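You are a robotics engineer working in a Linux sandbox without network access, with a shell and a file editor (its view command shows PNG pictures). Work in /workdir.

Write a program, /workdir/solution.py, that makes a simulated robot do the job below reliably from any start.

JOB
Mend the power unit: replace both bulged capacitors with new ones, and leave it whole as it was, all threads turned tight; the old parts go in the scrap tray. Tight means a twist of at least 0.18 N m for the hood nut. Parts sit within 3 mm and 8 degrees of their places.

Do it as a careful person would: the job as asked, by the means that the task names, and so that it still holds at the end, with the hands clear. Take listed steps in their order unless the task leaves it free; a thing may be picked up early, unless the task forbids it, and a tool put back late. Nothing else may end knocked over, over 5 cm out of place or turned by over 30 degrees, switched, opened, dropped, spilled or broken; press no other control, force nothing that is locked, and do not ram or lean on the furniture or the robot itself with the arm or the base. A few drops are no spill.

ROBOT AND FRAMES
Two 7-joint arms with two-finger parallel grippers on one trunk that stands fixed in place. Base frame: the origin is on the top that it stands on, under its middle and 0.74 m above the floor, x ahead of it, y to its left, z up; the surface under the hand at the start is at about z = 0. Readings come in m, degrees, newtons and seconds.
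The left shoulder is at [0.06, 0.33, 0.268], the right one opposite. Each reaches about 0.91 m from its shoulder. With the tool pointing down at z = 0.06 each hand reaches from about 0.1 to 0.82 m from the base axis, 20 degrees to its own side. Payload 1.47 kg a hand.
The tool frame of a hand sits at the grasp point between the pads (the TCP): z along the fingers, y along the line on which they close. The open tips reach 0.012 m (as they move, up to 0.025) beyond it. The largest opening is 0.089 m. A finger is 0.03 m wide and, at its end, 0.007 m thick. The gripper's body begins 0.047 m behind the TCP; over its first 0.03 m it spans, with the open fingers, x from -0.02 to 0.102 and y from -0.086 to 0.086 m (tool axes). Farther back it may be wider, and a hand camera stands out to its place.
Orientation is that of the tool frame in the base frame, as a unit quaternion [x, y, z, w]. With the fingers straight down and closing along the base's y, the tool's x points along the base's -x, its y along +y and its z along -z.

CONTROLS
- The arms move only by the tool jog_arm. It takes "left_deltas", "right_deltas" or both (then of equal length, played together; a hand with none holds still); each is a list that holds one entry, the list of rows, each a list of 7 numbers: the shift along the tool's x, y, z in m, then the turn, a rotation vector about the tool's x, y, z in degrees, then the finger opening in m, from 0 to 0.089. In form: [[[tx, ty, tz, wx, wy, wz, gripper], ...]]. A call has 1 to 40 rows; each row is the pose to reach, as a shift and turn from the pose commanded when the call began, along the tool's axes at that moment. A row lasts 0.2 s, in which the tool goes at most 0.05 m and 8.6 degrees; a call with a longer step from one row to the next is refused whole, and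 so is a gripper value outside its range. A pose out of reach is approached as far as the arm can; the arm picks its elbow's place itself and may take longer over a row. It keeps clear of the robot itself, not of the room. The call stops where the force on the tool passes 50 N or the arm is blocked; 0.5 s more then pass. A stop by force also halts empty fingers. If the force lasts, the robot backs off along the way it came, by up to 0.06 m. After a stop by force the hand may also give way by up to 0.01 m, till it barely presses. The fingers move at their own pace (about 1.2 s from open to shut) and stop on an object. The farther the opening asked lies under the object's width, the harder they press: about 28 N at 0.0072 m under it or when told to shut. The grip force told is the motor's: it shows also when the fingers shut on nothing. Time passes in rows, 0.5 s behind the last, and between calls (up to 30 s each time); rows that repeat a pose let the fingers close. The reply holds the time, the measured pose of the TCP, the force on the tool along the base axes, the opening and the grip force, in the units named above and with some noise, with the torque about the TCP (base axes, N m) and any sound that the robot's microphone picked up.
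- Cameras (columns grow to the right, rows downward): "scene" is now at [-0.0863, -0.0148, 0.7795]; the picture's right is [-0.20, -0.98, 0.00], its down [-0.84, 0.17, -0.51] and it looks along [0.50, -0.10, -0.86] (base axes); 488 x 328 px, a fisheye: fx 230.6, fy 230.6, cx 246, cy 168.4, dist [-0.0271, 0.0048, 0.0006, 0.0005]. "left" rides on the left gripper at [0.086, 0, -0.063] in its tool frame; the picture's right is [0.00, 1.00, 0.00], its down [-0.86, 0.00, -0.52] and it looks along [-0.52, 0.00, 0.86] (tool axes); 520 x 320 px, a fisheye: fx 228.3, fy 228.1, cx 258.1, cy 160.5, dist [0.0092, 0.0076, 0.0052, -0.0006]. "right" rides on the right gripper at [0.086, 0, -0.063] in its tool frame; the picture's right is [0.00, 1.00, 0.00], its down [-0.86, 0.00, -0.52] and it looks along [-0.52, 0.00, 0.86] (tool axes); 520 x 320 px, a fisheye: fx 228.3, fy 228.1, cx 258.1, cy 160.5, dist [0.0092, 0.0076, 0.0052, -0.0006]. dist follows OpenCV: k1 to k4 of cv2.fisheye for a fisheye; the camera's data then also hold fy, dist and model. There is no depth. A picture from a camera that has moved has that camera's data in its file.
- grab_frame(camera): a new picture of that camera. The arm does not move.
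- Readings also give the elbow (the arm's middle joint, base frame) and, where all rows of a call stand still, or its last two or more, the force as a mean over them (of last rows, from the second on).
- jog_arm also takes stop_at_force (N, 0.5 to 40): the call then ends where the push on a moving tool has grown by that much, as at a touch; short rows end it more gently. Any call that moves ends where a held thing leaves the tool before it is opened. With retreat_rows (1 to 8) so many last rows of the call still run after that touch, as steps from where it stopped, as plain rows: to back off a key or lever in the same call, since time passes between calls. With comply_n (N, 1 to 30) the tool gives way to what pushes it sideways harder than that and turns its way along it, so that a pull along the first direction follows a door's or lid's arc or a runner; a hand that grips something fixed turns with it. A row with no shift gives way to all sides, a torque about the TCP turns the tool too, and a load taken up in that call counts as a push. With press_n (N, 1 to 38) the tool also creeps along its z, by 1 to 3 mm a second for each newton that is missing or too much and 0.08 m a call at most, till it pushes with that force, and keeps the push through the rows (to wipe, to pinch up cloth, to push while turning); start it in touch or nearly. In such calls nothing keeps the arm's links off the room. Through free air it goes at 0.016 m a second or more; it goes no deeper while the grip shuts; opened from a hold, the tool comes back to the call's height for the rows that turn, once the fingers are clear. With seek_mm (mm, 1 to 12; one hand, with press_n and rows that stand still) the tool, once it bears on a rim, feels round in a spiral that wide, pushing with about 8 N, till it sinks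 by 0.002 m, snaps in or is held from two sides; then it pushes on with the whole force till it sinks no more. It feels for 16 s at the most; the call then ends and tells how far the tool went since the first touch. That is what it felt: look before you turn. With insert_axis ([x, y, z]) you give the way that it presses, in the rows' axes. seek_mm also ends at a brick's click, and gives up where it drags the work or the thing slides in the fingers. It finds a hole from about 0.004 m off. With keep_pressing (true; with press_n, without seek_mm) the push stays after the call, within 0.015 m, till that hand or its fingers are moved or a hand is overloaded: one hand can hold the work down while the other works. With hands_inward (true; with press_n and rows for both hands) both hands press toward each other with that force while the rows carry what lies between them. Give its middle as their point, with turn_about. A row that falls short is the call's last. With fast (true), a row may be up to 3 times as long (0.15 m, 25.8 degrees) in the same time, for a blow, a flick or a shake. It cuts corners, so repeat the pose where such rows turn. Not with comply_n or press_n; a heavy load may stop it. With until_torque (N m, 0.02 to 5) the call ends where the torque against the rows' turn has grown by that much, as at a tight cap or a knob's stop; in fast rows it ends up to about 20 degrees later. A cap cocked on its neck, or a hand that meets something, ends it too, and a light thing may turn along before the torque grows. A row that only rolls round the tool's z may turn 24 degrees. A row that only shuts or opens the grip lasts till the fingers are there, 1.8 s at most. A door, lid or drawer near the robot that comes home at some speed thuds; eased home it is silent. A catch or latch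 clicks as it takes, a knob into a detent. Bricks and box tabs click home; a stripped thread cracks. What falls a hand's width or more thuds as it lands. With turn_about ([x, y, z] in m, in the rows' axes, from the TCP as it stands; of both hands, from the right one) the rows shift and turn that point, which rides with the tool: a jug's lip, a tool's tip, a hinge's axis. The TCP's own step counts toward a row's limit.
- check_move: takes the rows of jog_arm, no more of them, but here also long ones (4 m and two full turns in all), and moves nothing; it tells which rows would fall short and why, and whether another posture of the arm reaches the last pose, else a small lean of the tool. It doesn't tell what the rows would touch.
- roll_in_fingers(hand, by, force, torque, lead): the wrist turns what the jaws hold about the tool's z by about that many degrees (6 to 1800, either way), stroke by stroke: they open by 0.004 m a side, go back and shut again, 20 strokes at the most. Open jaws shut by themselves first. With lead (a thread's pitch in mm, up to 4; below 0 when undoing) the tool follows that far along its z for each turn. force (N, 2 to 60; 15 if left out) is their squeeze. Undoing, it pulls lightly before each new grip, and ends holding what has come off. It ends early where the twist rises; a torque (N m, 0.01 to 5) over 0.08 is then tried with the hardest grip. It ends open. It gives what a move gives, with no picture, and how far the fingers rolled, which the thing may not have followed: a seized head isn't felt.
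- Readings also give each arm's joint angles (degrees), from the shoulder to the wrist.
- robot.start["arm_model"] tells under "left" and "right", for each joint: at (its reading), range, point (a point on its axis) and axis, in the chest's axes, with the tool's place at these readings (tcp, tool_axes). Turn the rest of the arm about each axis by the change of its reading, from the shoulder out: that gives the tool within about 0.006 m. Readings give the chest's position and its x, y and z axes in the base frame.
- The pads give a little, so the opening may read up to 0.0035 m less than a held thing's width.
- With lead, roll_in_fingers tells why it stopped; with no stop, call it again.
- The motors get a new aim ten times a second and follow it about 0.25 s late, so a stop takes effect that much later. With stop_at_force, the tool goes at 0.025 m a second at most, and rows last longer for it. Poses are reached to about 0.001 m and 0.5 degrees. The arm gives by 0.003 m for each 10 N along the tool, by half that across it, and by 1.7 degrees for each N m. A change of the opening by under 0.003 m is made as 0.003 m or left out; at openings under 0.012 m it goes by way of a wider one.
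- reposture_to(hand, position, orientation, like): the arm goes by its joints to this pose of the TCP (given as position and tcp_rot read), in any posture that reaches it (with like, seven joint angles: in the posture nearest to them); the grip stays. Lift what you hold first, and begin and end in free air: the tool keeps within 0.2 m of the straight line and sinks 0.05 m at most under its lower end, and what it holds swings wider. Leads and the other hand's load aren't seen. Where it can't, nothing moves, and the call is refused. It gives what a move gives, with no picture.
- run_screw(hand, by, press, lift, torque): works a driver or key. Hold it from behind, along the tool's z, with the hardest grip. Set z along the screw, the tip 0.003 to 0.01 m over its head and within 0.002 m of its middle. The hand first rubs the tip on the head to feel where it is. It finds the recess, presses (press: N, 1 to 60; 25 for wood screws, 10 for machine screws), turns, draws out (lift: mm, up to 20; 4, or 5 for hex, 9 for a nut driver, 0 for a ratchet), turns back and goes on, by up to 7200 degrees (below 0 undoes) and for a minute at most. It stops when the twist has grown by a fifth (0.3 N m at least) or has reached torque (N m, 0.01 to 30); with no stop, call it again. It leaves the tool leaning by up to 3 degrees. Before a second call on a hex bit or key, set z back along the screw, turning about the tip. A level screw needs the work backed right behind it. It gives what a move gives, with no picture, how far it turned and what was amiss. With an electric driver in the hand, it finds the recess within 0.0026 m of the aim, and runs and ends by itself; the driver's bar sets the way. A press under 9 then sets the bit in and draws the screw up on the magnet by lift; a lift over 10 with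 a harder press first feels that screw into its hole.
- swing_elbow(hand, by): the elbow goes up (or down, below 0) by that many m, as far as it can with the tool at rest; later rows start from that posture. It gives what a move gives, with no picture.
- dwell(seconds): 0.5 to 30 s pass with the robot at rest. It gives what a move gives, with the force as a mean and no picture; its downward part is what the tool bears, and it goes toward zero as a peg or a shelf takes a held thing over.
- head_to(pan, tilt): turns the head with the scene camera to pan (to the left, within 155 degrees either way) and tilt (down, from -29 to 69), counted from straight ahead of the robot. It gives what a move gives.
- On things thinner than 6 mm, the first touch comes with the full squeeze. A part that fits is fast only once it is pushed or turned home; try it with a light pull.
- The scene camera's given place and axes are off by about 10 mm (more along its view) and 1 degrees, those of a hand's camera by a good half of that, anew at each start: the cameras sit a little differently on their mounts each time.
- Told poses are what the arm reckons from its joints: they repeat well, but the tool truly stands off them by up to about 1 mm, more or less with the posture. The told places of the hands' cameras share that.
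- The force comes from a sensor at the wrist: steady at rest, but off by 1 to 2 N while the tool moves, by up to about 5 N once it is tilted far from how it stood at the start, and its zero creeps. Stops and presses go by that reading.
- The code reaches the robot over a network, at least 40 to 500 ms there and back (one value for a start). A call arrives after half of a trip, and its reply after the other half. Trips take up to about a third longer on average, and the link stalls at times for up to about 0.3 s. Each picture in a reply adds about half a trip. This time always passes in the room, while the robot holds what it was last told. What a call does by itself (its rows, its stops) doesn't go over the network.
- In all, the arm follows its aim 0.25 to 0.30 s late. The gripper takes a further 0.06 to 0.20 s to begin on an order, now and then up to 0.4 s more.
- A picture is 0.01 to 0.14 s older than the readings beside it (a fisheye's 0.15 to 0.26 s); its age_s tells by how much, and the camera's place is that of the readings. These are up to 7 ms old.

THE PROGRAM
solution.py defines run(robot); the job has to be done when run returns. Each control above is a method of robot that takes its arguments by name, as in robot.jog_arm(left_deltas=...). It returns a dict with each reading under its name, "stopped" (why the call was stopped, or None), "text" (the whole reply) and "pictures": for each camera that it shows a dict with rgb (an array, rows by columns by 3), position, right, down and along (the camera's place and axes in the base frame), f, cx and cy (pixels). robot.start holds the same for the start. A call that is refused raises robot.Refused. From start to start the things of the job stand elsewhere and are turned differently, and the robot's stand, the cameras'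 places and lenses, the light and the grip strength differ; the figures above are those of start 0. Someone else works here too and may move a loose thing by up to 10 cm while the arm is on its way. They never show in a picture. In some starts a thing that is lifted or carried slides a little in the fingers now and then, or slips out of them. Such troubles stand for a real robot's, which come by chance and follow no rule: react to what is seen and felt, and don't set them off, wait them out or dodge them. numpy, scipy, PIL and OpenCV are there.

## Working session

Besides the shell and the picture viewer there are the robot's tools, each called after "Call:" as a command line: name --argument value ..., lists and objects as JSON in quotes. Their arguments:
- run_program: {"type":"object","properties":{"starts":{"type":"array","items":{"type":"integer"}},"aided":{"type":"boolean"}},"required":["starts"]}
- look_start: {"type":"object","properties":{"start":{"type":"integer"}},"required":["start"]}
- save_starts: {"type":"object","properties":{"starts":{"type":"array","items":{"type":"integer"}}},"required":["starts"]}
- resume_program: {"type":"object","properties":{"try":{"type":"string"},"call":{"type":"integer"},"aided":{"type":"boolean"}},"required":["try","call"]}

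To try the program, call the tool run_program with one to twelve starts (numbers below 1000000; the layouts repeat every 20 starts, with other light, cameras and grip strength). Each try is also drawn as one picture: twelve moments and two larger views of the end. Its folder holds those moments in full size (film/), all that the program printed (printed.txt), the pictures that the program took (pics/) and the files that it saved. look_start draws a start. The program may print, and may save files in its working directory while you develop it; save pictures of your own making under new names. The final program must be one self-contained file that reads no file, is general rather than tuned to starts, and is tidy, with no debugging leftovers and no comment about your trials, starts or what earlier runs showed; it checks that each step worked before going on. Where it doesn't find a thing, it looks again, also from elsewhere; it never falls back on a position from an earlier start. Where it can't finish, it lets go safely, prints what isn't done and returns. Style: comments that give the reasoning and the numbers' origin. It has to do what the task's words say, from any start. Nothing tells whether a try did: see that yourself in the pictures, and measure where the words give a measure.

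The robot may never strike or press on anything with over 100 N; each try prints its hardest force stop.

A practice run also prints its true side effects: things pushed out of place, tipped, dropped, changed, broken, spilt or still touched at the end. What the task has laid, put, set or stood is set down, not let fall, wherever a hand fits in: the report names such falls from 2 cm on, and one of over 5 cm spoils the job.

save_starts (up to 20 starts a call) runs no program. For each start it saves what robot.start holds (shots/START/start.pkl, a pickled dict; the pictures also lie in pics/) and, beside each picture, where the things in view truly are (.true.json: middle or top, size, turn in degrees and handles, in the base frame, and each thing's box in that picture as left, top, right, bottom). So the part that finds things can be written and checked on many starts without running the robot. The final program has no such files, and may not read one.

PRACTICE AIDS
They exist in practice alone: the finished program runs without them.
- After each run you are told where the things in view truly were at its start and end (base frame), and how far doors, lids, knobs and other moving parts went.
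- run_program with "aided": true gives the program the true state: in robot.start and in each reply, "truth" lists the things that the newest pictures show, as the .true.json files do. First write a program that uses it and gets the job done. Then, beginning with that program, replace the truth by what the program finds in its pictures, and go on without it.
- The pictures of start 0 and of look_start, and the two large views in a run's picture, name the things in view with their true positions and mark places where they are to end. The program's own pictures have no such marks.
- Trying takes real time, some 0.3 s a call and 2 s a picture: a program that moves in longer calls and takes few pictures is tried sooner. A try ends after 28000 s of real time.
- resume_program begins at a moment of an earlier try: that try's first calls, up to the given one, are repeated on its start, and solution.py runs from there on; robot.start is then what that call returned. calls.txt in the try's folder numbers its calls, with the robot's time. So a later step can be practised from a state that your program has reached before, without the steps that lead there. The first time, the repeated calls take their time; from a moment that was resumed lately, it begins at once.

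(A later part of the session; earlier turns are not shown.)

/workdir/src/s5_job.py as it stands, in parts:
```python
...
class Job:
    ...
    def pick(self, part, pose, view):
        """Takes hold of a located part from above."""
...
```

Call:
run_program --starts '[80,81,82,83,84,85,86,87,88,89,90,91]' --aided true

```text
start 80: the program ran to its end; ended at 241 s after 85 calls; force stops 0; side effects: none; picture: runs/019_start80/film.png
truly, at the start (base frame, m): vented hood middle [0.399, 0.1, 0.062], turned -90.0 degrees; capacitor middle [0.278, -0.143, 0.02], turned 4.0 degrees; capacitor middle [0.319, -0.16, 0.041], turned -90.0 degrees; hood nut middle [0.399, 0.198, 0.083], turned -90.0 degrees; hood nut middle [0.399, 0.002, 0.083], turned -90.0 degrees; scrap top [0.405, -0.168, 0.012], turned 96.0 degrees; power unit middle [0.399, 0.1, 0.05], turned -90.0 degrees; power unit leaflet middle [0.635, 0.1, 0.141], turned -90.0 degrees; power job board middle [0.474, 0.1, 0.012], turned -90.0 degrees; scrap tray middle [0.405, -0.168, 0.02], turned 96.0 degrees
truly, at the end (base frame, m): clamp bar middle [0.398, 0.1, 0.071], turned -90.0 degrees; vented hood middle [0.394, 0.305, 0.043], turned 0.0 degrees; capacitor middle [0.278, -0.142, 0.02], turned 4.0 degrees; capacitor middle [0.398, 0.122, 0.043], turned -90.0 degrees; capacitor middle [0.319, -0.16, 0.041], turned -90.0 degrees; capacitor middle [0.398, 0.034, 0.043], turned -90.0 degrees; hood nut middle [0.342, 0.397, 0.015], turned -33.0 degrees; hood nut middle [0.442, 0.399, 0.015], turned 91.0 degrees; bulged capacitor middle [0.398, 0.166, 0.043], turned -90.0 degrees; bulged capacitor middle [0.398, 0.078, 0.043], turned -90.0 degrees; scrap top [0.405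, -0.168, 0.012], turned 96.0 degrees; power unit middle [0.398, 0.1, 0.05], turned -90.0 degrees; power job board middle [0.474, 0.1, 0.012], turned -90.0 degrees; pocket torch middle [0.085, -0.585, 0.048], turned -86.0 degrees; power unit leaflet middle [0.634, 0.1, 0.141], turned -90.0 degrees; screen cloth middle [0.293, -0.686, 0.02], its own corners [[0.177, -0.641, 0.001], [0.224, -0.76, 0.001], [0.358, -0.703, 0.001], [0.304, -0.585, 0.001]], 20% lying open
END Trouble there is no room to lay a part down 240.4 ['take off: the part slipped out of the fingers', 'take off: there is no room to lay a part down', 'take off: there is no room to lay a part down']

start 81: the program ran to its end; ended at 292 s after 114 calls; force stops 0; side effects: none; picture: runs/019_start81/film.png
truly, at the start (base frame, m): vented hood middle [0.399, 0.05, 0.062], turned -90.0 degrees; capacitor middle [0.269, -0.13, 0.02], turned -45.0 degrees; capacitor middle [0.319, -0.21, 0.041], turned -90.0 degrees; hood nut middle [0.399, 0.148, 0.083], turned -90.0 degrees; hood nut middle [0.399, -0.048, 0.083], turned -90.0 degrees; scrap top [0.397, -0.24, 0.012], turned -95.0 degrees; power unit middle [0.399, 0.05, 0.05], turned -90.0 degrees; scrap tray middle [0.397, -0.24, 0.02], turned -95.0 degrees; power job board middle [0.474, 0.05, 0.012], turned -90.0 degrees; power unit leaflet middle [0.635, 0.05, 0.141], turned -90.0 degrees
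truly, at the end (base frame, m): vented hood middle [0.399, 0.05, 0.062], turned -90.0 degrees; capacitor middle [0.271, -0.128, 0.02], turned -44.0 degrees; capacitor middle [0.319, -0.21, 0.041], turned -90.0 degrees; hood nut middle [0.28, -0.204, 0.021], turned 147.0 degrees; scrap top [0.397, -0.24, 0.012], turned -95.0 degrees; scrap tray middle [0.397, -0.24, 0.02], turned -95.0 degrees; power unit middle [0.399, 0.05, 0.05], turned -90.0 degrees; pocket torch middle [0.085, -0.635, 0.048], turned -86.0 degrees; power job board middle [0.474, 0.05, 0.012], turned -90.0 degrees; valve carton middle [0.015, -0.635, 0.038], turned -86.0 degrees; screen cloth middle [0.293, -0.736, 0.02], its own corners [[0.177, -0.691, 0.001], [0.224, -0.81, 0.001], [0.358, -0.753, 0.001], [0.304, -0.635, 0.001]], 20% lying open; caddy leaflet middle [0.529, -0.6, 0.133], turned -90.0 degrees; power unit leaflet middle [0.635, 0.05, 0.141], turned -90.0 degrees
END Trouble the fingers met something on the way down 291.7 ['put back: the fingers met something on the way down', 'put back: the fingers met something on the way down', 'put back: the fingers met something on the way down']

start 82: the program ran to its end; ended at 558 s after 253 calls; force stops 0; side effects: none; picture: runs/019_start82/film.png
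truly, at the start (base frame, m): vented hood middle [0.399, 0.1, 0.062], turned -90.0 degrees; capacitor middle [0.244, -0.046, 0.02], turned 2.0 degrees; capacitor middle [0.373, -0.139, 0.02], turned -28.0 degrees; hood nut middle [0.399, 0.198, 0.083], turned -90.0 degrees; hood nut middle [0.399, 0.002, 0.083], turned -90.0 degrees; scrap top [0.325, -0.244, 0.012], turned -7.0 degrees; power unit middle [0.399, 0.1, 0.05], turned -90.0 degrees; scrap tray middle [0.325, -0.244, 0.02], turned -7.0 degrees; power job board middle [0.474, 0.1, 0.012], turned -90.0 degrees; power unit leaflet middle [0.635, 0.1, 0.141], turned -90.0 degrees; caddy leaflet middle [0.529, -0.55, 0.133], turned -90.0 degrees
truly, at the end (base frame, m): vented hood middle [0.398, 0.101, 0.062], turned -91.0 degrees; capacitor middle [0.245, -0.046, 0.02], turned 2.0 degrees; capacitor middle [0.373, -0.139, 0.02], turned -28.0 degrees; hood nut middle [0.347, 0.395, 0.015], turned 66.0 degrees; hood nut middle [0.446, 0.395, 0.015], turned 90.0 degrees; scrap top [0.325, -0.244, 0.012], turned -7.0 degrees; power unit middle [0.398, 0.101, 0.05], turned -91.0 degrees; power job board middle [0.474, 0.1, 0.012], turned -90.0 degrees; power unit leaflet middle [0.635, 0.1, 0.141], turned -90.0 degrees; pocket torch middle [0.085, -0.585, 0.048], turned -86.0 degrees; scrap tray middle [0.325, -0.244, 0.02], turned -7.0 degrees; screen cloth middle [0.293, -0.686, 0.02], its own corners [[0.177, -0.641, 0.001], [0.224, -0.76, 0.001], [0.358, -0.703, 0.001], [0.304, -0.585, 0.001]], 20% lying open; valve carton middle [0.015, -0.585, 0.038], turned -86.0 degrees; caddy leaflet middle [0.529, -0.55, 0.133], turned -90.0 degrees
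END ok 558.2 []

start 83: the program ran to its end; ended at 494 s after 175 calls; force stops 0; side effects: none; picture: runs/019_start83/film.png
truly, at the start (base frame, m): vented hood middle [0.399, 0.1, 0.062], turned -90.0 degrees; capacitor middle [0.25, -0.004, 0.02], turned -162.0 degrees; capacitor middle [0.356, -0.242, 0.02], turned 90.0 degrees; hood nut middle [0.399, 0.198, 0.083], turned -90.0 degrees; hood nut middle [0.399, 0.002, 0.083], turned -90.0 degrees; scrap top [0.434, -0.135, 0.012], turned -90.0 degrees; scrap tray middle [0.434, -0.135, 0.02], turned -90.0 degrees; power unit middle [0.399, 0.1, 0.05], turned -90.0 degrees; power unit leaflet middle [0.635, 0.1, 0.141], turned -90.0 degrees; power job board middle [0.474, 0.1, 0.012], turned -90.0 degrees
truly, at the end (base frame, m): clamp bar middle [0.395, 0.436, 0.012], turned 0.0 degrees; vented hood middle [0.394, 0.306, 0.043], turned 0.0 degrees; capacitor middle [0.25, -0.004, 0.02], turned -162.0 degrees; capacitor middle [0.398, 0.122, 0.043], turned -90.0 degrees; capacitor middle [0.356, -0.242, 0.02], turned 90.0 degrees; capacitor middle [0.398, 0.034, 0.043], turned -90.0 degrees; hood nut middle [0.344, 0.397, 0.015], turned -22.0 degrees; hood nut middle [0.443, 0.397, 0.015], turned 90.0 degrees; bulged capacitor middle [0.399, 0.166, 0.043], turned -90.0 degrees; bulged capacitor middle [0.411, 0.09, 0.045], turned -90.0 degrees; scrap top [0.434, -0.135, 0.012], turned -90.0 degrees; power unit middle [0.398, 0.1, 0.05], turned -90.0 degrees; power job board middle [0.474, 0.1, 0.012], turned -90.0 degrees; power unit leaflet middle [0.635, 0.1, 0.141], turned -90.0 degrees; scrap tray middle [0.434, -0.135, 0.02], turned -90.0 degrees; pocket torch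 middle [0.085, -0.585, 0.048], turned -86.0 degrees
END Trouble the hand fell short of its goal 493.3 ['again: the hand fell short of its goal']

start 84: the program ran to its end; ended at 349 s after 174 calls; force stops 0; side effects: none; picture: runs/019_start84/film.png
truly, at the start (base frame, m): vented hood middle [0.399, 0.1, 0.062], turned -90.0 degrees; capacitor middle [0.251, -0.112, 0.02], turned 134.0 degrees; capacitor middle [0.355, -0.181, 0.021], turned 127.0 degrees; hood nut middle [0.399, 0.198, 0.083], turned -90.0 degrees; hood nut middle [0.399, 0.002, 0.083], turned -90.0 degrees; scrap top [0.434, -0.135, 0.012], turned -90.0 degrees; power unit middle [0.399, 0.1, 0.05], turned -90.0 degrees; scrap tray middle [0.434, -0.135, 0.02], turned -90.0 degrees; power unit leaflet middle [0.635, 0.1, 0.141], turned -90.0 degrees; power job board middle [0.474, 0.1, 0.012], turned -90.0 degrees
truly, at the end (base frame, m): vented hood middle [0.39, 0.059, 0.062], turned -90.0 degrees; capacitor middle [0.251, -0.112, 0.02], turned 134.0 degrees; capacitor middle [0.354, -0.181, 0.021], turned 127.0 degrees; hood nut middle [0.391, 0.156, 0.089], turned 72.0 degrees; scrap top [0.435, -0.143, 0.012], turned -86.0 degrees; power unit middle [0.391, 0.058, 0.05], turned -90.0 degrees; power job board middle [0.474, 0.1, 0.012], turned -90.0 degrees; scrap tray middle [0.435, -0.143, 0.02], turned -86.0 degrees; power unit leaflet middle [0.635, 0.1, 0.141], turned -90.0 degrees; pocket torch middle [0.085, -0.585, 0.048], turned -86.0 degrees; screen cloth middle [0.293, -0.686, 0.02], its own corners [[0.177, -0.641, 0.001], [0.224, -0.76, 0.001], [0.358, -0.703, 0.001], [0.304, -0.585, 0.001]], 20% lying open; valve carton middle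 [0.015, -0.585, 0.038], turned -86.0 degrees; caddy leaflet middle [0.529, -0.55, 0.133], turned -90.0 degrees
END Moved the unit has moved 349.1 ['put back: the fingers met something on the way down', 'put back: the unit has moved', 'put back: the unit has moved', 'setting down: the part slipped out of the fingers']

start 85: the program ran to its end; ended at 623 s after 249 calls; force stops 0; side effects: none; picture: runs/019_start85/film.png
truly, at the start (base frame, m): vented hood middle [0.349, 0.15, 0.062], turned -90.0 degrees; capacitor middle [0.216, -0.093, 0.02], turned 45.0 degrees; capacitor middle [0.269, -0.11, 0.041], turned -90.0 degrees; hood nut middle [0.349, 0.248, 0.083], turned -90.0 degrees; hood nut middle [0.349, 0.052, 0.083], turned -90.0 degrees; scrap top [0.361, -0.146, 0.012], turned -178.0 degrees; power unit leaflet middle [0.585, 0.15, 0.141], turned -90.0 degrees; power unit middle [0.349, 0.15, 0.05], turned -90.0 degrees; power job board middle [0.424, 0.15, 0.012], turned -90.0 degrees; scrap tray middle [0.361, -0.146, 0.02], turned -178.0 degrees
truly, at the end (base frame, m): vented hood middle [0.349, 0.151, 0.062], turned -90.0 degrees; capacitor middle [0.216, -0.093, 0.02], turned 45.0 degrees; capacitor middle [0.269, -0.11, 0.041], turned -90.0 degrees; hood nut middle [0.294, 0.447, 0.015], turned -45.0 degrees; hood nut middle [0.394, 0.448, 0.015], turned 90.0 degrees; scrap top [0.361, -0.146, 0.012], turned -178.0 degrees; power unit middle [0.348, 0.151, 0.05], turned -90.0 degrees; power job board middle [0.424, 0.15, 0.012], turned -90.0 degrees; power unit leaflet middle [0.585, 0.15, 0.141], turned -90.0 degrees; scrap tray middle [0.361, -0.146, 0.02], turned -178.0 degrees; screen cloth middle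 [0.243, -0.636, 0.02], its own corners [[0.127, -0.591, 0.001], [0.174, -0.71, 0.001], [0.308, -0.653, 0.001], [0.254, -0.535, 0.001]], 20% lying open; pocket torch middle [0.035, -0.535, 0.048], turned -86.0 degrees; caddy leaflet middle [0.479, -0.5, 0.133], turned -90.0 degrees; valve carton middle [-0.035, -0.535, 0.038], turned -86.0 degrees
END ok 623.1 []

start 86: the program ran to its end; ended at 235 s after 78 calls; force stops 0; side effects: none; picture: runs/019_start86/film.png
truly, at the start (base frame, m): vented hood middle [0.349, 0.2, 0.062], turned -90.0 degrees; capacitor middle [0.21, -0.038, 0.02], turned 162.0 degrees; capacitor middle [0.319, -0.052, 0.02], turned 22.0 degrees; hood nut middle [0.349, 0.298, 0.083], turned -90.0 degrees; hood nut middle [0.349, 0.102, 0.083], turned -90.0 degrees; scrap top [0.384, -0.035, 0.012], turned -90.0 degrees; scrap tray middle [0.384, -0.035, 0.02], turned -90.0 degrees; power unit leaflet middle [0.585, 0.2, 0.141], turned -90.0 degrees; power job board middle [0.424, 0.2, 0.012], turned -90.0 degrees; power unit middle [0.349, 0.2, 0.05], turned -90.0 degrees
truly, at the end (base frame, m): vented hood middle [0.349, 0.2, 0.062], turned -90.0 degrees; capacitor middle [0.209, -0.038, 0.02], turned 162.0 degrees; capacitor middle [0.319, -0.051, 0.02], turned 22.0 degrees; hood nut middle [0.349, 0.342, 0.015], turned 167.0 degrees; hood nut middle [0.394, 0.497, 0.015], turned 93.0 degrees; scrap top [0.384, -0.035, 0.012], turned -90.0 degrees; power unit middle [0.349, 0.2, 0.05], turned -90.0 degrees; power job board middle [0.424, 0.2, 0.012], turned -90.0 degrees; screen cloth middle [0.243, -0.586, 0.02], its own corners [[0.127, -0.541, 0.001], [0.174, -0.66, 0.001], [0.308, -0.603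, 0.001], [0.254, -0.485, 0.001]], 20% lying open; power unit leaflet middle [0.585, 0.2, 0.141], turned -90.0 degrees; pocket torch middle [0.035, -0.485, 0.048], turned -86.0 degrees; valve carton middle [-0.035, -0.485, 0.038], turned -86.0 degrees; caddy leaflet middle [0.479, -0.45, 0.133], turned -90.0 degrees
END Trouble there is no room to lay a part down 234.8 ['take off: the part slipped out of the fingers', 'take off: there is no room to lay a part down', 'take off: there is no room to lay a part down', 'take off: there is no room to lay a part down']

start 87: the program ran to its end; ended at 575 s after 271 calls; force stops 0; side effects: none; picture: runs/019_start87/film.png
truly, at the start (base frame, m): vented hood middle [0.399, 0.1, 0.062], turned -90.0 degrees; capacitor middle [0.271, -0.136, 0.02], turned -20.0 degrees; capacitor middle [0.321, -0.182, 0.041], turned -106.0 degrees; hood nut middle [0.399, 0.198, 0.083], turned -90.0 degrees; hood nut middle [0.399, 0.002, 0.083], turned -90.0 degrees; scrap top [0.422, -0.155, 0.012], turned 174.0 degrees; scrap tray middle [0.422, -0.155, 0.02], turned 174.0 degrees; power unit middle [0.399, 0.1, 0.05], turned -90.0 degrees; power job board middle [0.474, 0.1, 0.012], turned -90.0 degrees; power unit leaflet middle [0.635, 0.1, 0.141], turned -90.0 degrees; caddy leaflet middle [0.529, -0.55, 0.133], turned -90.0 degrees
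truly, at the end (base frame, m): vented hood middle [0.405, 0.14, 0.062], turned -94.0 degrees; capacitor middle [0.273, -0.137, 0.02], turned -23.0 degrees; capacitor middle [0.32, -0.214, 0.02], turned 179.0 degrees; hood nut middle [0.405, 0.197, 0.084], turned 52.0 degrees; hood nut middle [0.444, 0.397, 0.015], turned 90.0 degrees; scrap top [0.422, -0.155, 0.012], turned 174.0 degrees; power unit middle [0.405, 0.139, 0.05], turned -94.0 degrees; power job board middle [0.474, 0.1, 0.012], turned -90.0 degrees; power unit leaflet middle [0.635, 0.1, 0.141], turned -90.0 degrees; pocket torch middle [0.085, -0.585, 0.048], turned -86.0 degrees; screen cloth middle [0.293, -0.686, 0.02], its own corners [[0.177, -0.641, 0.001], [0.224, -0.76, 0.001], [0.358, -0.703, 0.001], [0.304, -0.585, 0.001]], 20% lying open; valve carton middle [0.015, -0.585, 0.038], turned -86.0 degrees; scrap tray middle [0.422, -0.155, 0.02], turned 174.0 degrees; caddy leaflet middle [0.529, -0.55, 0.133], turned -90.0 degrees
END Moved the unit has moved 575.0 ['put back: the fingers met something on the way down', 'put back: the left nut is not in its place', 'put back: the unit has moved', 'setting down: the hand fell short of its goal']

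start 88: the program ran to its end; ended at 823 s after 353 calls; force stops 0; side effects: none; picture: runs/019_start88/film.png
truly, at the start (base frame, m): vented hood middle [0.349, 0.15, 0.062], turned -90.0 degrees; capacitor middle [0.195, 0.076, 0.02], turned -119.0 degrees; capacitor middle [0.279, -0.21, 0.02], turned 146.0 degrees; hood nut middle [0.349, 0.248, 0.083], turned -90.0 degrees; hood nut middle [0.349, 0.052, 0.083], turned -90.0 degrees; scrap top [0.375, -0.102, 0.012], turned -26.0 degrees; scrap tray middle [0.375, -0.102, 0.02], turned -26.0 degrees; power unit leaflet middle [0.585, 0.15, 0.141], turned -90.0 degrees; power unit middle [0.349, 0.15, 0.05], turned -90.0 degrees; power job board middle [0.424, 0.15, 0.012], turned -90.0 degrees; caddy leaflet middle [0.479, -0.5, 0.133], turned -90.0 degrees
truly, at the end (base frame, m): vented hood middle [0.345, 0.149, 0.062], turned -92.0 degrees; capacitor middle [0.195, 0.076, 0.02], turned -119.0 degrees; capacitor middle [0.279, -0.21, 0.02], turned 146.0 degrees; hood nut middle [0.293, 0.446, 0.015], turned 63.0 degrees; hood nut middle [0.393, 0.445, 0.015], turned 91.0 degrees; scrap top [0.375, -0.102, 0.012], turned -26.0 degrees; power unit middle [0.345, 0.149, 0.05], turned -92.0 degrees; power job board middle [0.424, 0.15, 0.012], turned -90.0 degrees; power unit leaflet middle [0.585, 0.15, 0.141], turned -90.0 degrees; scrap tray middle [0.375, -0.102, 0.02], turned -26.0 degrees; screen cloth middle [0.243, -0.636, 0.02], its own corners [[0.127, -0.591, 0.001], [0.174, -0.71, 0.001], [0.308, -0.653, 0.001], [0.254, -0.535, 0.001]], 20% lying open; pocket torch middle [0.035, -0.535, 0.048], turned -86.0 degrees; caddy leaflet middle [0.479, -0.5, 0.133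], turned -90.0 degrees; valve carton middle [-0.035, -0.535, 0.038], turned -86.0 degrees
END ok 822.7 ['put back: the hood is not in its place']

start 89: the program ran to its end; ended at 409 s after 163 calls; force stops 0; side effects: none; picture: runs/019_start89/film.png
truly, at the start (base frame, m): vented hood middle [0.349, 0.1, 0.062], turned -90.0 degrees; capacitor middle [0.179, -0.098, 0.02], turned -95.0 degrees; capacitor middle [0.269, -0.16, 0.041], turned -90.0 degrees; hood nut middle [0.349, 0.198, 0.083], turned -90.0 degrees; hood nut middle [0.349, 0.002, 0.083], turned -90.0 degrees; scrap top [0.374, -0.172, 0.012], turned -23.0 degrees; scrap tray middle [0.374, -0.172, 0.02], turned -23.0 degrees; power unit leaflet middle [0.585, 0.1, 0.141], turned -90.0 degrees; power unit middle [0.349, 0.1, 0.05], turned -90.0 degrees; power job board middle [0.424, 0.1, 0.012], turned -90.0 degrees
truly, at the end (base frame, m): clamp bar middle [0.344, 0.436, 0.012], turned 0.0 degrees; vented hood middle [0.343, 0.29, 0.043], turned -1.0 degrees; capacitor middle [0.179, -0.098, 0.02], turned -95.0 degrees; capacitor middle [0.348, 0.122, 0.043], turned -90.0 degrees; capacitor middle [0.269, -0.16, 0.041], turned -90.0 degrees; capacitor middle [0.348, 0.034, 0.043], turned -90.0 degrees; hood nut middle [0.393, 0.397, 0.015], turned 1.0 degrees; bulged capacitor middle [0.348, 0.166, 0.043], turned -90.0 degrees; bulged capacitor middle [0.346, 0.076, 0.046], turned -89.0 degrees; scrap top [0.374, -0.172, 0.012], turned -23.0 degrees; power unit middle [0.348, 0.1, 0.05], turned -90.0 degrees; power job board middle [0.424, 0.1, 0.012], turned -90.0 degrees; power unit leaflet middle [0.584, 0.1, 0.141], turned -90.0 degrees; scrap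 tray middle [0.374, -0.172, 0.02], turned -23.0 degrees; screen cloth middle [0.243, -0.686, 0.02], its own corners [[0.127, -0.641, 0.001], [0.174, -0.76, 0.001], [0.308, -0.703, 0.001], [0.254, -0.585, 0.001]], 20% lying open; pocket torch middle [0.035, -0.585, 0.048], turned -86.0 degrees
END Trouble the hand fell short of its goal 409.0 ['take off: the part slipped out of the fingers', 'take off: the part slipped out of the fingers', 'again: the hand fell short of its goal']

start 90: the program ran to its end; ended at 326 s after 156 calls; force stops 0; side effects: none; picture: runs/019_start90/film.png
truly, at the start (base frame, m): vented hood middle [0.399, 0.1, 0.062], turned -90.0 degrees; capacitor middle [0.266, -0.068, 0.02], turned -110.0 degrees; capacitor middle [0.319, -0.16, 0.041], turned -90.0 degrees; hood nut middle [0.399, 0.198, 0.083], turned -90.0 degrees; hood nut middle [0.399, 0.002, 0.083], turned -90.0 degrees; scrap top [0.434, -0.135, 0.012], turned -90.0 degrees; scrap tray middle [0.434, -0.135, 0.02], turned -90.0 degrees; power unit middle [0.399, 0.1, 0.05], turned -90.0 degrees; power job board middle [0.474, 0.1, 0.012], turned -90.0 degrees; power unit leaflet middle [0.635, 0.1, 0.141], turned -90.0 degrees; caddy leaflet middle [0.529, -0.55, 0.133], turned -90.0 degrees
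truly, at the end (base frame, m): vented hood middle [0.37, 0.063, 0.062], turned -86.0 degrees; capacitor middle [0.267, -0.065, 0.02], turned -103.0 degrees; capacitor middle [0.319, -0.16, 0.041], turned -90.0 degrees; scrap top [0.434, -0.135, 0.012], turned -90.0 degrees; power unit middle [0.37, 0.062, 0.05], turned -86.0 degrees; scrap tray middle [0.434, -0.135, 0.02], turned -90.0 degrees; power job board middle [0.474, 0.1, 0.012], turned -90.0 degrees; pocket torch middle [0.085, -0.585, 0.048], turned -86.0 degrees; screen cloth middle [0.293, -0.686, 0.02], its own corners [[0.177, -0.641, 0.001], [0.224, -0.76, 0.001], [0.358, -0.703, 0.001], [0.304, -0.585, 0.001]], 20% lying open; valve carton middle [0.015, -0.585, 0.038], turned -86.0 degrees; power unit leaflet middle [0.634, 0.1, 0.141], turned -90.0 degrees; caddy leaflet middle [0.529, -0.55, 0.133], turned -90.0 degrees
END Trouble the left nut is no longer where it was seen 325.9 ['put back: something is in the way', 'put back: the unit has moved', 'setting down: the part slipped out of the fingers', 'put back: the left nut is no longer where it was seen']

start 91: the program ran to its end; ended at 847 s after 318 calls; force stops 0; side effects: none; picture: runs/019_start91/film.png
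truly, at the start (base frame, m): vented hood middle [0.399, 0.1, 0.062], turned -90.0 degrees; capacitor middle [0.267, 0.104, 0.02], turned 158.0 degrees; capacitor middle [0.363, -0.245, 0.02], turned 63.0 degrees; hood nut middle [0.399, 0.198, 0.083], turned -90.0 degrees; hood nut middle [0.399, 0.002, 0.083], turned -90.0 degrees; scrap top [0.434, -0.135, 0.012], turned -90.0 degrees; power unit middle [0.399, 0.1, 0.05], turned -90.0 degrees; scrap tray middle [0.434, -0.135, 0.02], turned -90.0 degrees; power job board middle [0.474, 0.1, 0.012], turned -90.0 degrees; power unit leaflet middle [0.635, 0.1, 0.141], turned -90.0 degrees
truly, at the end (base frame, m): vented hood middle [0.394, 0.1, 0.062], turned -90.0 degrees; capacitor middle [0.267, 0.103, 0.02], turned 158.0 degrees; capacitor middle [0.363, -0.246, 0.02], turned 63.0 degrees; hood nut middle [0.344, 0.395, 0.015], turned -29.0 degrees; hood nut middle [0.444, 0.395, 0.015], turned 90.0 degrees; scrap top [0.434, -0.136, 0.012], turned -90.0 degrees; power unit middle [0.394, 0.101, 0.05], turned -90.0 degrees; power job board middle [0.474, 0.099, 0.012], turned -90.0 degrees; scrap tray middle [0.434, -0.136, 0.02], turned -90.0 degrees; power unit leaflet middle [0.635, 0.099, 0.141], turned -90.0 degrees; pocket torch middle [0.085, -0.585, 0.048], turned -86.0 degrees; screen cloth middle [0.293, -0.686, 0.02], its own corners [[0.177, -0.641, 0.001], [0.224, -0.76, 0.001], [0.358, -0.703, 0.001], [0.304, -0.585, 0.001]], 20% lying open; valve carton middle [0.015, -0.585, 0.038], turned -86.0 degrees; caddy leaflet middle [0.529, -0.55, 0.133], turned -90.0 degrees
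END ok 846.9 ['put back: the unit has moved']
```

```bash
cd /workdir; cat > dev/t4.py <<'E'
import re,glob,sys
nums=lambda s:[float(x) for x in re.findall(r'-?\d+\.?\d*(?:e-?\d+)?',s)]
for d in sorted(glob.glob('/workdir/runs/%s_*'%sys.argv[1])):
    print(d[-7:]); line=''
    for l in open(d+'/log.txt'):
        v=nums(l)
        if l.startswith('* REF'): print('  REF',l.split()[2],'q%.2f seen(%.1f %.1f) pick(%.1f %.1f %.1f)'%(v[0],v[1],v[2],v[4],v[5],v[6]))
        if l.startswith('* held'): line+=' h%.2f(%.1f %.1f %.1f)'%(v[0],v[1],v[2],(v[4]+45)%90-45)
        if l.startswith(('* sunk','* touch','* pushed','* sought')): line+=' %s%.1f'%(l[2:4],v[2])
        if l.startswith('* TRIAL'):
            print('   ',tuple(v[:3]),line,'OK' if 'True' in l else 'FAIL','servo(%.1f %.1f %.1f) end(%.1f %.1f %.1f) F%.0f,%.0f t%.0f'%(v[3],v[4],v[5],v[6],v[7],v[9],v[10],v[11],v[13])); line=''
        if l.startswith('== ') or l[0] not in ' *=\nTD':
            if line: print('    final',line); line=''
            if l[0]!='=': print('  !',l.strip()[:80])
E
python3 dev/t4.py 019
```

```text
start80
  REF hood q0.75 seen(2.2 0.7) pick(0.5 0.0 28.2)
  ! take off: the part slipped out of the fingers
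  ! take off: there is no room to lay a part down
  ! take off: there is no room to lay a part down
  ! <run_path>.Trouble: there is no room to lay a part down
  ! END Trouble there is no room to lay a part down 240.4
start81
  REF left q0.78 seen(-1.9 -0.2) pick(0.1 0.0 28.9)
  ! put back: the fingers met something on the way down
  ! put back: the fingers met something on the way down
  ! put back: the fingers met something on the way down
  ! <run_path>.Trouble: the fingers met something on the way down
  ! END Trouble the fingers met something on the way down 291.7
start82
  REF hood q0.73 seen(-0.4 0.7) pick(0.1 0.0 28.2)
  REF clamp q0.82 seen(-19.1 0.4) pick(-17.9 0.0 18.2)
  REF clamp q0.85 seen(-21.1 0.3) pick(-18.5 0.0 17.8)
    (0.0, 0.0, 0.0)  h0.84(-21.5 0.3 -0.4) su24.8 so0.8 OK servo(-0.1 -0.3 0.0) end(-0.6 0.0 -0.1) F0,0 t5
    (2.0, 0.0, 0.0)  h0.83(-21.5 0.3 -0.4) su25.9 so0.4 OK servo(0.2 0.3 -0.1) end(0.4 0.9 -0.1) F0,1 t6
    (0.0, 2.0, 0.0)  h0.83(-21.5 0.3 -0.4) su0.4 OK servo(0.3 0.2 -0.1) end(-0.0 1.7 -0.1) F0,0 t4
    (-2.0, 0.0, 0.0)  h0.83(-21.4 0.3 -0.4) su0.5 OK servo(-0.5 0.0 -0.1) end(-1.1 0.3 -0.1) F-0,-0 t4
    (0.0, -2.0, 0.0)  h0.84(-21.4 0.3 -0.4) su25.7 so0.5 OK servo(0.4 -0.2 -0.1) end(-0.2 0.3 -0.2) F0,0 t8
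    (-2.0, 2.0, 0.0)  h0.83(-21.5 0.3 -0.4) su11.7 so-0.2 OK servo(0.2 0.5 -0.2) end(-1.0 2.4 0.1) F-2,0 t20
    (0.0, 0.0, 0.7)  h0.84(-21.8 0.2 -0.7) su25.1 so-0.1 OK servo(-0.3 -0.7 0.1) end(-1.7 2.5 -1.1) F-0,0 t8
    (1.0, 1.0, -0.7)  h0.84(-21.7 0.4 -0.3) su24.6 so-0.5 OK servo(-0.2 0.1 0.1) end(-0.8 1.6 -0.4) F-0,0 t5
    final  h0.83(-21.7 0.3 -0.4) su23.2 so-0.3
  REF hood q0.72 seen(-2.6 0.6) pick(-0.3 0.0 27.4)
    (0.0, 0.0, 0.0)  h0.64(-2.6 0.4 -0.4) su17.1 so0.5 OK servo(-0.3 0.8 -0.1) end(-1.2 0.9 -0.1) F0,0 t8
    (2.0, 0.0, 0.0)  h0.63(-2.6 0.5 -0.4) su22.3 so6.1 FAIL servo(0.2 0.2 -0.2) end(0.7 1.0 -0.2) F0,1 t7
    (0.0, 2.0, 0.0)  h0.45(4.7 4.3 -0.3) su16.9 so-0.5 OK servo(0.1 -0.4 -0.1) end(5.9 1.7 -0.3) F0,1 t11
    (-2.0, 0.0, 0.0)  h0.71(-3.0 0.7 -0.4) su15.8 so-0.6 OK servo(-0.1 0.1 0.4) end(-0.2 1.6 0.4) F0,1 t8
    (0.0, -2.0, 0.0)  h0.69(-3.0 0.7 -0.4) su16.5 so-1.0 OK servo(0.1 0.1 -0.1) end(-0.1 1.0 -0.1) F-0,0 t11
    (-2.0, 2.0, 0.0)  h0.69(-3.0 0.7 -0.3) su-1.0 OK servo(0.2 -0.5 -0.1) end(-1.5 2.1 -0.1) F0,0 t7
    (0.0, 0.0, 0.7)  h0.71(-3.0 0.7 -0.3) su14.8 so-0.8 OK servo(-0.1 0.4 0.0) end(0.3 1.8 0.6) F0,1 t8
    (1.0, 1.0, -0.7)  h0.60(-3.2 0.7 -0.5) su16.8 so-1.7 OK servo(-0.6 -0.1 0.1) end(-1.6 1.9 -1.4) F-2,0 t23
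    final  h0.67(-3.1 0.7 -0.1) su17.4 so-1.8
  ! END ok 558.2
start83
  REF hood q0.77 seen(0.7 0.7) pick(-0.4 0.0 27.9)
  REF clamp q0.80 seen(-16.1 0.3) pick(-17.8 0.0 18.7)
  REF capacitor q0.47 seen(4.7 1.2) pick(0.1 0.0 22.5)
    (0.0, 0.0, 0.0)  h0.44(5.1 -0.4 -3.3) to7.0 pu6.8 so0.0 OK servo(-0.5 0.1 0.0) end(3.3 -0.6 -2.9) F1,0 t14
    (2.0, 0.0, 0.0)  h0.66(3.3 0.8 1.6) to7.4 pu5.0 so2.9 FAIL servo(0.4 0.1 0.2) end(5.6 -1.0 -4.1) F2,2 t22
    (0.0, 2.0, 0.0)  h0.54(5.4 -0.1 1.3) to6.2 pu6.1 so5.5 FAIL servo(-0.4 0.2 0.4) end(-5.2 -2.6 0.6) F1,2 t11
    (-2.0, 0.0, 0.0)  h0.57(4.1 -0.4 -0.9) to5.8 pu5.4 so4.2 FAIL servo(-0.1 0.0 0.3) end(-1.5 -3.0 -0.2) F-3,-4 t22
    (0.0, -2.0, 0.0)  h0.50(6.9 -0.2 6.1) to4.4 pu4.1 so4.1 FAIL servo(0.2 -0.2 -0.2) end(0.7 -2.1 -1.0) F4,-5 t22
    (-2.0, 2.0, 0.0)  h0.55(5.4 -0.1 7.1) to5.4 pu5.3 so3.4 FAIL servo(-0.2 0.4 0.0) end(-3.2 -7.0 0.5) F-0,0 t19
  ! again: the hand fell short of its goal
  ! <run_path>.Trouble: the hand fell short of its goal
  ! <run_path>.Trouble: the hand fell short of its goal
  ! END Trouble the hand fell short of its goal 493.3
start84
  REF left q0.75 seen(2.2 1.3) pick(0.9 0.0 29.3)
  ! put back: the fingers met something on the way down
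  REF left q0.82 seen(0.2 1.2) pick(-0.8 0.0 14.9)
    (0.0, 0.0, 0.0)  h0.81(0.4 1.3 10.9) su-0.5 OK servo(0.1 -0.1 0.0) end(0.8 0.2 0.0) F0,0 t3
    (2.0, 0.0, 0.0)  h0.80(0.6 1.2 5.6) su8.0 so-0.6 OK servo(0.2 0.1 0.0) end(0.4 0.4 -0.1) F0,1 t4
    (0.0, 2.0, 0.0)  h0.82(0.3 1.4 3.3) su-0.5 OK servo(-0.1 0.3 -0.1) end(0.3 1.0 -0.1) F1,0 t3
    final  h0.81(1.3 1.3 3.4)
  ! put back: the unit has moved
  REF left q0.80 seen(1.1 1.3) pick(-0.2 0.0 14.2)
    (0.0, 0.0, 0.0)  h0.82(1.3 1.2 -1.8) su8.5 so0.2 OK servo(-0.0 -0.2 -0.1) end(1.5 0.7 -0.1) F1,-0 t5
    final  h0.81(2.1 1.2 7.6)
  ! put back: the unit has moved
  ! setting down: the part slipped out of the fingers
  ! <run_path>.Moved: the unit has moved
  ! END Moved the unit has moved 349.1
start85
  REF hood q0.74 seen(0.9 0.7) pick(-0.3 0.0 28.1)
  REF clamp q0.86 seen(-16.8 0.6) pick(-17.9 0.0 18.8)
  REF clamp q0.91 seen(-16.2 0.7) pick(-17.5 0.0 18.4)
    (0.0, 0.0, 0.0)  h0.90(-16.6 0.7 0.1) su25.0 so0.7 OK servo(-0.5 0.4 0.0) end(1.8 0.0 -0.8) F-0,1 t10
    (2.0, 0.0, 0.0)  h0.90(-16.7 0.8 0.3) su23.8 so0.5 OK servo(-0.5 -0.1 -0.1) end(1.9 -0.9 0.2) F-1,0 t12
    (0.0, 2.0, 0.0)  h0.90(-16.9 0.7 0.1) su15.5 so0.3 OK servo(0.2 -0.8 0.0) end(0.7 0.1 0.8) F0,-1 t9
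    (-2.0, 0.0, 0.0)  h0.90(-16.8 0.6 -0.2) su25.6 so0.2 OK servo(0.5 -0.1 -0.1) end(1.1 -0.7 -0.1) F0,0 t6
    (0.0, -2.0, 0.0)  h0.90(-16.7 0.7 0.0) su24.5 so0.3 OK servo(0.2 -0.3 0.1) end(0.8 -0.1 0.1) F0,0 t6
    (-2.0, 2.0, 0.0)  h0.90(-16.6 0.6 0.0) su25.4 so0.2 OK servo(-0.6 -0.3 0.1) end(1.3 0.6 -0.4) F-0,0 t10
    (0.0, 0.0, 0.7)  h0.90(-16.7 0.7 0.2) su25.1 so0.1 OK servo(-0.0 -0.4 0.6) end(0.9 -0.4 0.2) F0,1 t5
    (1.0, 1.0, -0.7)  h0.90(-16.9 0.6 0.0) su-0.0 OK servo(-0.1 0.2 0.0) end(1.4 0.3 -0.5) F0,0 t4
    final  h0.90(-16.8 0.7 0.1) su0.1
  REF hood q0.73 seen(1.1 0.7) pick(0.1 0.0 28.8)
    (0.0, 0.0, 0.0)  h0.38(-2.9 -3.5 -0.2) su17.3 so-0.3 OK servo(0.1 -0.1 -0.1) end(-4.3 0.4 -0.0) F0,0 t12
    (2.0, 0.0, 0.0)  h0.71(1.1 0.8 -0.1) su0.0 OK servo(-0.2 -0.6 -0.1) end(1.8 -0.6 -0.1) F0,0 t7
    (0.0, 2.0, 0.0)  h0.71(1.1 0.9 -0.1) su14.1 so-1.0 OK servo(0.4 0.2 -0.1) end(1.2 2.3 -0.2) F8,-1 t23
    (-2.0, 0.0, 0.0)  h0.70(1.1 0.8 -0.0) su16.3 so-1.0 OK servo(0.0 0.4 0.2) end(0.6 0.8 -0.1) F0,0 t11
    (0.0, -2.0, 0.0)  h0.69(1.0 1.0 -0.1) su16.0 so-1.5 OK servo(0.5 -0.7 -0.1) end(0.7 0.7 -0.3) F0,0 t11
    (-2.0, 2.0, 0.0)  h0.68(0.9 0.9 -0.1) su15.8 so-1.5 OK servo(0.1 -0.2 -0.3) end(0.7 1.7 0.0) F0,0 t9
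    (0.0, 0.0, 0.7)  h0.67(0.9 1.0 -0.1) su14.4 so-1.8 OK servo(-0.2 0.2 -0.1) end(1.0 1.0 -0.2) F0,-1 t11
    (1.0, 1.0, -0.7)  h0.62(0.6 0.9 -0.1) su-0.2 OK servo(0.1 0.2 0.3) end(0.1 1.4 -0.4) F0,1 t7
    final  h0.63(0.6 1.0 -0.1) su0.2
  ! END ok 623.1
start86
  ! take off: the part slipped out of the fingers
  ! take off: there is no room to lay a part down
  ! take off: there is no room to lay a part down
  ! take off: there is no room to lay a part down
  ! <run_path>.Trouble: there is no room to lay a part down
  ! END Trouble there is no room to lay a part down 234.8
start87
  REF left q0.79 seen(0.7 1.1) pick(0.1 0.0 29.6)
  ! put back: the fingers met something on the way down
  REF left q0.45 seen(0.5 2.3) pick(0.8 0.0 14.5)
  REF left q0.66 seen(3.2 1.3) pick(0.3 0.0 29.3)
  REF left q0.34 seen(-2.5 -3.9) pick(-0.3 0.0 14.2)
  REF left q0.80 seen(-0.2 1.3) pick(-0.4 0.0 14.1)
    (0.0, 0.0, 0.0)  h0.80(-0.1 1.1 -39.6) su6.7 so-2.1 OK servo(0.2 0.3 -0.1) end(-0.7 2.1 -0.8) F3,-6 t20
    (2.0, 0.0, 0.0)  h0.80(-0.9 1.1 -35.8) su3.2 so3.1 FAIL servo(-1.0 0.3 0.2) end(4.8 -0.6 1.0) F2,-1 t20
    (0.0, 2.0, 0.0)  h0.81(-1.1 1.1 -37.4) su7.6 so-7.7 OK servo(-0.0 -0.3 -0.0) end(10.0 0.4 1.5) F-1,-1 t14
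    (-2.0, 0.0, 0.0)  h0.79(-1.1 1.0 -34.6) su7.5 so3.1 FAIL servo(-0.4 0.2 0.1) end(0.4 -4.7 0.6) F-1,-1 t12
    (0.0, -2.0, 0.0)  h0.79(-1.0 1.1 -38.6) su3.4 so-7.6 OK servo(-0.3 -0.3 0.1) end(6.2 -3.9 -0.1) F-0,-1 t11
    (-2.0, 2.0, 0.0)  h0.80(-1.0 1.1 -32.9) su7.4 so-7.8 OK servo(-0.1 0.5 -0.1) end(9.1 2.7 1.0) F-1,-1 t14
    final  h0.79(-1.0 1.1 -32.5) su7.2 so-7.5
  ! put back: the left nut is not in its place
  REF left q0.83 seen(0.2 1.4) pick(-0.2 0.0 14.9)
    (0.0, 0.0, 0.0)  h0.82(0.3 1.1 -43.4) su-0.6 OK servo(0.3 -0.3 0.4) end(-0.7 0.3 0.4) F-0,-1 t3
    final  h0.81(1.1 1.3 -34.5)
  ! put back: the unit has moved
  ! setting down: the hand fell short of its goal
  ! <run_path>.Moved: the unit has moved
  ! END Moved the unit has moved 575.0
start88
  REF hood q0.75 seen(-0.4 -0.5) pick(0.4 0.0 27.8)
  REF clamp q0.87 seen(-18.6 -0.4) pick(-17.7 0.0 18.1)
  REF clamp q0.91 seen(-25.8 -0.5) pick(-18.1 0.0 18.7)
    (0.0, 0.0, 0.0)  h0.90(-25.9 -0.4 0.1) su23.5 so-0.2 OK servo(0.2 0.4 -0.0) end(-1.8 -0.7 -0.0) F-0,-0 t9
    (2.0, 0.0, 0.0)  h0.90(-25.9 -0.4 0.1) su25.0 so-0.1 OK servo(0.3 0.3 0.1) end(-0.5 -1.0 0.1) F0,-0 t7
    (0.0, 2.0, 0.0)  h0.90(-25.9 -0.4 0.1) su25.0 so-0.3 OK servo(-0.2 -0.3 0.0) end(-0.9 -0.8 -0.1) F-0,0 t6
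    (-2.0, 0.0, 0.0)  h0.90(-26.0 -0.4 0.2) su-0.2 OK servo(-0.0 0.2 -0.1) end(-1.6 -0.2 -0.1) F-0,0 t4
    (0.0, -2.0, 0.0)  h0.90(-26.0 -0.4 0.2) su23.7 so-0.4 OK servo(-0.9 0.1 -0.1) end(-0.9 -0.1 -0.2) F-0,-0 t5
    (-2.0, 2.0, 0.0)  h0.90(-26.0 -0.4 0.2) su23.3 so-1.0 OK servo(-0.3 0.1 -0.1) end(-1.8 -0.9 -1.9) F-5,-3 t21
    (0.0, 0.0, 0.7)  h0.91(-26.5 -0.3 0.5) su22.9 so-0.8 OK servo(-0.1 -0.5 -0.3) end(-1.9 -0.0 0.1) F-0,0 t6
    (1.0, 1.0, -0.7)  h0.90(-26.5 -0.5 0.2) su24.1 so-1.0 OK servo(0.5 -0.0 0.0) end(-1.1 0.2 -0.5) F-0,-0 t7
    final  h0.90(-26.5 -0.4 0.2) su23.0 so-1.3
  REF hood q0.74 seen(0.4 -0.4) pick(0.2 0.0 27.8)
    (0.0, 0.0, 0.0)  h0.68(0.4 -0.4 0.2) su0.3 OK servo(-0.6 0.3 0.2) end(0.2 0.3 0.2) F-0,-0 t7
    (2.0, 0.0, 0.0)  h0.68(0.4 -0.5 0.1) su16.4 so-0.6 OK servo(-0.4 0.1 0.2) end(0.1 0.5 -1.2) F6,14 t23
    (0.0, 2.0, 0.0)  h0.65(0.3 -0.5 0.4) su1.3 OK servo(0.2 -0.0 0.0) end(1.2 2.0 -0.3) F2,0 t7
    (-2.0, 0.0, 0.0)  h0.66(0.3 -0.5 0.1) su17.3 so6.8 FAIL servo(0.4 -0.3 -0.0) end(-1.3 2.3 -0.5) F1,0 t9
    (0.0, -2.0, 0.0)  h0.68(-0.0 -0.3 0.2) su16.7 so8.3 FAIL servo(-0.5 -0.2 0.3) end(-1.0 -0.2 0.2) F-1,-0 t9
    (-2.0, 2.0, 0.0)  h0.59(-0.5 -0.4 0.3) su18.2 so-1.1 OK servo(-0.1 -0.3 -0.4) end(0.1 2.4 -1.0) F-0,-1 t9
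    (0.0, 0.0, 0.7)  h0.56(-0.5 -2.1 0.5) su12.6 so-1.1 OK servo(0.2 0.2 -0.2) end(0.5 0.4 -0.3) F-0,-2 t9
    (1.0, 1.0, -0.7)  h0.51(-7.4 -0.4 0.3) su54.2 so15.9 FAIL servo(-0.0 0.1 0.2) end(-0.8 -0.6 -0.8) F-1,-0 t7
    final  h0.64(-0.2 -0.3 0.3) su13.2 so-1.6
  ! put back: the hood is not in its place
  REF hood q0.60 seen(-0.8 -0.4) pick(0.1 0.0 29.1)
  REF hood q0.74 seen(0.6 -0.4) pick(0.3 0.0 28.2)
    (0.0, 0.0, 0.0)  h0.67(0.6 -0.5 0.2) su0.5 OK servo(-0.1 0.1 -0.0) end(0.0 -0.3 -0.1) F-1,-0 t7
    (2.0, 0.0, 0.0)  h0.67(0.6 -0.5 0.2) su16.8 so0.5 OK servo(-0.1 0.1 -0.0) end(1.0 -0.6 0.3) F-1,-0 t8
    (0.0, 2.0, 0.0)  h0.68(0.6 -0.5 0.1) su17.1 so-0.2 OK servo(0.0 0.2 0.2) end(0.4 -0.5 -2.9) F-1,-2 t23
    (-2.0, 0.0, 0.0)  h0.69(0.4 -0.5 0.2) su15.7 so-0.8 OK servo(-0.7 -0.5 -0.1) end(-0.7 1.3 -0.5) F2,-1 t23
    (0.0, -2.0, 0.0)  h0.68(0.3 -0.4 0.2) su16.0 so7.8 FAIL servo(-0.0 0.5 0.2) end(-1.3 -0.4 0.5) F-1,0 t9
    (-2.0, 2.0, 0.0)  h0.57(-0.3 -0.4 0.2) su19.1 so-1.2 OK servo(-0.6 0.5 0.2) end(-0.3 1.7 -0.3) F0,1 t12
    (0.0, 0.0, 0.7)  h0.66(0.2 -0.3 0.2) su14.2 so-1.2 OK servo(-0.2 -0.1 -0.2) end(-1.3 0.4 -0.3) F-1,-1 t8
    (1.0, 1.0, -0.7)  h0.62(-0.1 -0.4 0.2) su16.8 so-1.3 OK servo(-0.2 -0.2 0.0) end(0.4 0.3 -0.2) F-1,0 t8
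    final  h0.65(0.1 -0.3 0.2) su-1.2
  ! END ok 822.7
start89
  ! take off: the part slipped out of the fingers
  REF hood q0.76 seen(0.7 -0.1) pick(-0.1 0.0 28.4)
  ! take off: the part slipped out of the fingers
  REF hood q0.75 seen(0.6 -0.2) pick(-0.0 0.0 28.1)
  REF clamp q0.85 seen(-17.3 -0.3) pick(-18.0 0.0 18.5)
  REF capacitor q0.39 seen(4.5 -0.8) pick(-0.1 0.0 22.2)
    (0.0, 0.0, 0.0)  h0.42(4.6 -1.0 -4.3) to7.0 pu6.5 so-0.8 OK servo(-0.1 -0.4 -0.0) end(3.9 -1.2 -2.5) F1,-1 t20
    (2.0, 0.0, 0.0)  h0.60(3.3 -1.1 -6.9) to8.0 pu4.7 so2.8 FAIL servo(-0.3 0.2 -0.0) end(4.5 -6.0 2.1) F1,-0 t17
  ! again: the hand fell short of its goal
  ! <run_path>.Trouble: the hand fell short of its goal
  ! <run_path>.Trouble: the hand fell short of its goal
  ! END Trouble the hand fell short of its goal 409.0
start90
  REF left q0.80 seen(0.1 -0.3) pick(-0.1 0.0 29.2)
  ! put back: something is in the way
  REF left q0.85 seen(0.5 -0.4) pick(-0.2 0.0 15.8)
    (0.0, 0.0, 0.0)  h0.84(0.6 -0.1 -8.9) su0.2 OK servo(-0.1 0.6 0.2) end(0.1 -0.8 0.2) F1,0 t3
    (2.0, 0.0, 0.0)  h0.82(0.8 -0.3 -16.1) su8.2 so-0.5 OK servo(0.2 -0.2 0.2) end(2.7 -0.7 -0.4) F0,1 t9
    final  h0.76(-0.9 -0.2 -15.0)
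  ! put back: the unit has moved
  ! setting down: the part slipped out of the fingers
  ! put back: the left nut is no longer where it was seen
  ! <run_path>.Trouble: the left nut is no longer where it was seen
  ! END Trouble the left nut is no longer where it was seen 325.9
start91
  REF hood q0.75 seen(-1.6 -0.6) pick(-0.2 0.0 28.0)
  REF clamp q0.88 seen(-20.0 -0.8) pick(-17.9 0.0 19.0)
  REF clamp q0.92 seen(-19.5 -0.8) pick(-18.2 0.0 18.7)
    (0.0, 0.0, 0.0)  h0.91(-19.6 -0.8 -0.1) su24.8 so0.3 OK servo(0.1 -0.2 0.2) end(-1.6 -0.7 -0.1) F0,-0 t6
    (2.0, 0.0, 0.0)  h0.91(-19.6 -0.8 -0.0) su25.5 so0.3 OK servo(0.3 -0.3 -0.0) end(-1.3 0.2 -0.0) F-0,1 t9
    (0.0, 2.0, 0.0)  h0.91(-19.5 -0.8 -0.0) su24.7 so-0.1 OK servo(-0.9 0.2 0.0) end(-2.0 0.7 0.2) F9,3 t21
    (-2.0, 0.0, 0.0)  h0.91(-19.6 -0.8 -0.2) su0.1 OK servo(-0.8 -0.1 0.1) end(-2.0 0.0 0.1) F0,-0 t5
    (0.0, -2.0, 0.0)  h0.91(-19.6 -0.8 -0.1) su25.5 so-0.2 OK servo(-0.3 -0.4 0.1) end(-1.2 -0.3 -0.6) F0,-0 t7
    (-2.0, 2.0, 0.0)  h0.91(-19.7 -0.7 -0.0) su22.7 so-0.7 OK servo(0.1 -0.6 0.1) end(-1.8 1.0 0.5) F11,-1 t22
    final  h0.91(-20.1 -0.8 -0.3)
  ! put back: the unit has moved
  REF clamp q0.92 seen(-19.2 -0.8) pick(-17.8 0.0 18.8)
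    (0.0, 0.0, 0.0)  h0.91(-19.3 -0.8 -0.0) su23.1 so-0.1 OK servo(0.1 -0.3 0.0) end(-2.6 0.1 -0.3) F0,-1 t10
    (2.0, 0.0, 0.0)  h0.91(-19.2 -0.7 0.1) su25.2 so0.0 OK servo(-0.1 -0.1 -0.2) end(-1.5 -0.5 0.1) F0,-1 t8
    (0.0, 2.0, 0.0)  h0.90(-19.1 -0.8 -0.1) su24.9 so-0.1 OK servo(0.2 -0.5 -0.1) end(-1.4 -0.2 -0.5) F0,-0 t6
    (-2.0, 0.0, 0.0)  h0.89(-19.1 -0.8 -0.1) su-0.3 OK servo(0.6 0.1 -0.0) end(-1.6 -0.3 -0.0) F0,-1 t4
    (0.0, -2.0, 0.0)  h0.90(-19.1 -0.8 -0.1) su24.6 so-0.4 OK servo(-0.1 -0.1 -0.0) end(-1.3 -0.6 -0.0) F0,-0 t6
    (-2.0, 2.0, 0.0)  h0.90(-19.1 -0.8 -0.1) su24.8 so-0.5 OK servo(0.2 0.5 -0.0) end(-2.5 -1.0 0.6) F0,-1 t12
    (0.0, 0.0, 0.7)  h0.89(-19.1 -0.8 -0.3) su24.5 so-0.4 OK servo(-0.5 -0.4 0.1) end(-1.6 -0.3 -0.1) F0,-1 t8
    (1.0, 1.0, -0.7)  h0.88(-19.0 -0.8 -0.1) su24.6 so-0.6 OK servo(-0.1 0.1 0.1) end(-1.2 -0.2 -0.0) F-0,-0 t7
    final  h0.88(-19.0 -0.8 -0.1) su24.8 so-0.6
  REF hood q0.74 seen(-2.2 -0.7) pick(-1.0 0.0 27.8)
    (0.0, 0.0, 0.0)  h0.70(-2.2 -0.7 -0.1) su0.1 OK servo(0.4 -0.2 0.2) end(-0.3 -0.7 0.2) F0,-1 t7
    (2.0, 0.0, 0.0)  h0.71(-2.2 -0.7 -0.1) su17.2 so-0.0 OK servo(0.2 -0.2 0.2) end(-0.3 -0.6 0.0) F0,-0 t10
    (0.0, 2.0, 0.0)  h0.70(-2.1 -0.7 -0.1) su16.4 so-0.5 OK servo(-0.3 0.0 0.0) end(-0.5 -0.2 -0.9) F-1,-2 t24
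    (-2.0, 0.0, 0.0)  h0.68(-2.0 -0.7 0.2) su0.1 OK servo(0.2 0.4 0.1) end(-0.9 0.2 0.1) F0,-0 t7
    (0.0, -2.0, 0.0)  h0.69(-2.1 -0.7 0.0) su16.6 so-0.6 OK servo(0.1 -0.1 -0.0) end(-0.7 -0.5 -0.2) F0,-0 t9
    (-2.0, 2.0, 0.0)  h0.70(-2.1 -0.6 0.0) su15.2 so-1.4 OK servo(-0.5 -1.2 -0.2) end(-0.8 0.3 0.6) F3,2 t24
    (0.0, 0.0, 0.7)  h0.69(-2.3 -0.5 -0.1) su14.5 so-1.4 OK servo(0.3 0.7 -0.2) end(-1.4 0.2 -0.1) F0,-0 t8
    (1.0, 1.0, -0.7)  h0.66(-2.5 -0.5 0.0) su15.2 so-2.2 OK servo(0.0 0.1 0.2) end(-0.8 0.2 -0.3) F-1,9 t24
    final  h0.69(-2.6 -0.3 0.2) su15.3 so-2.3
  ! END ok 846.9
```

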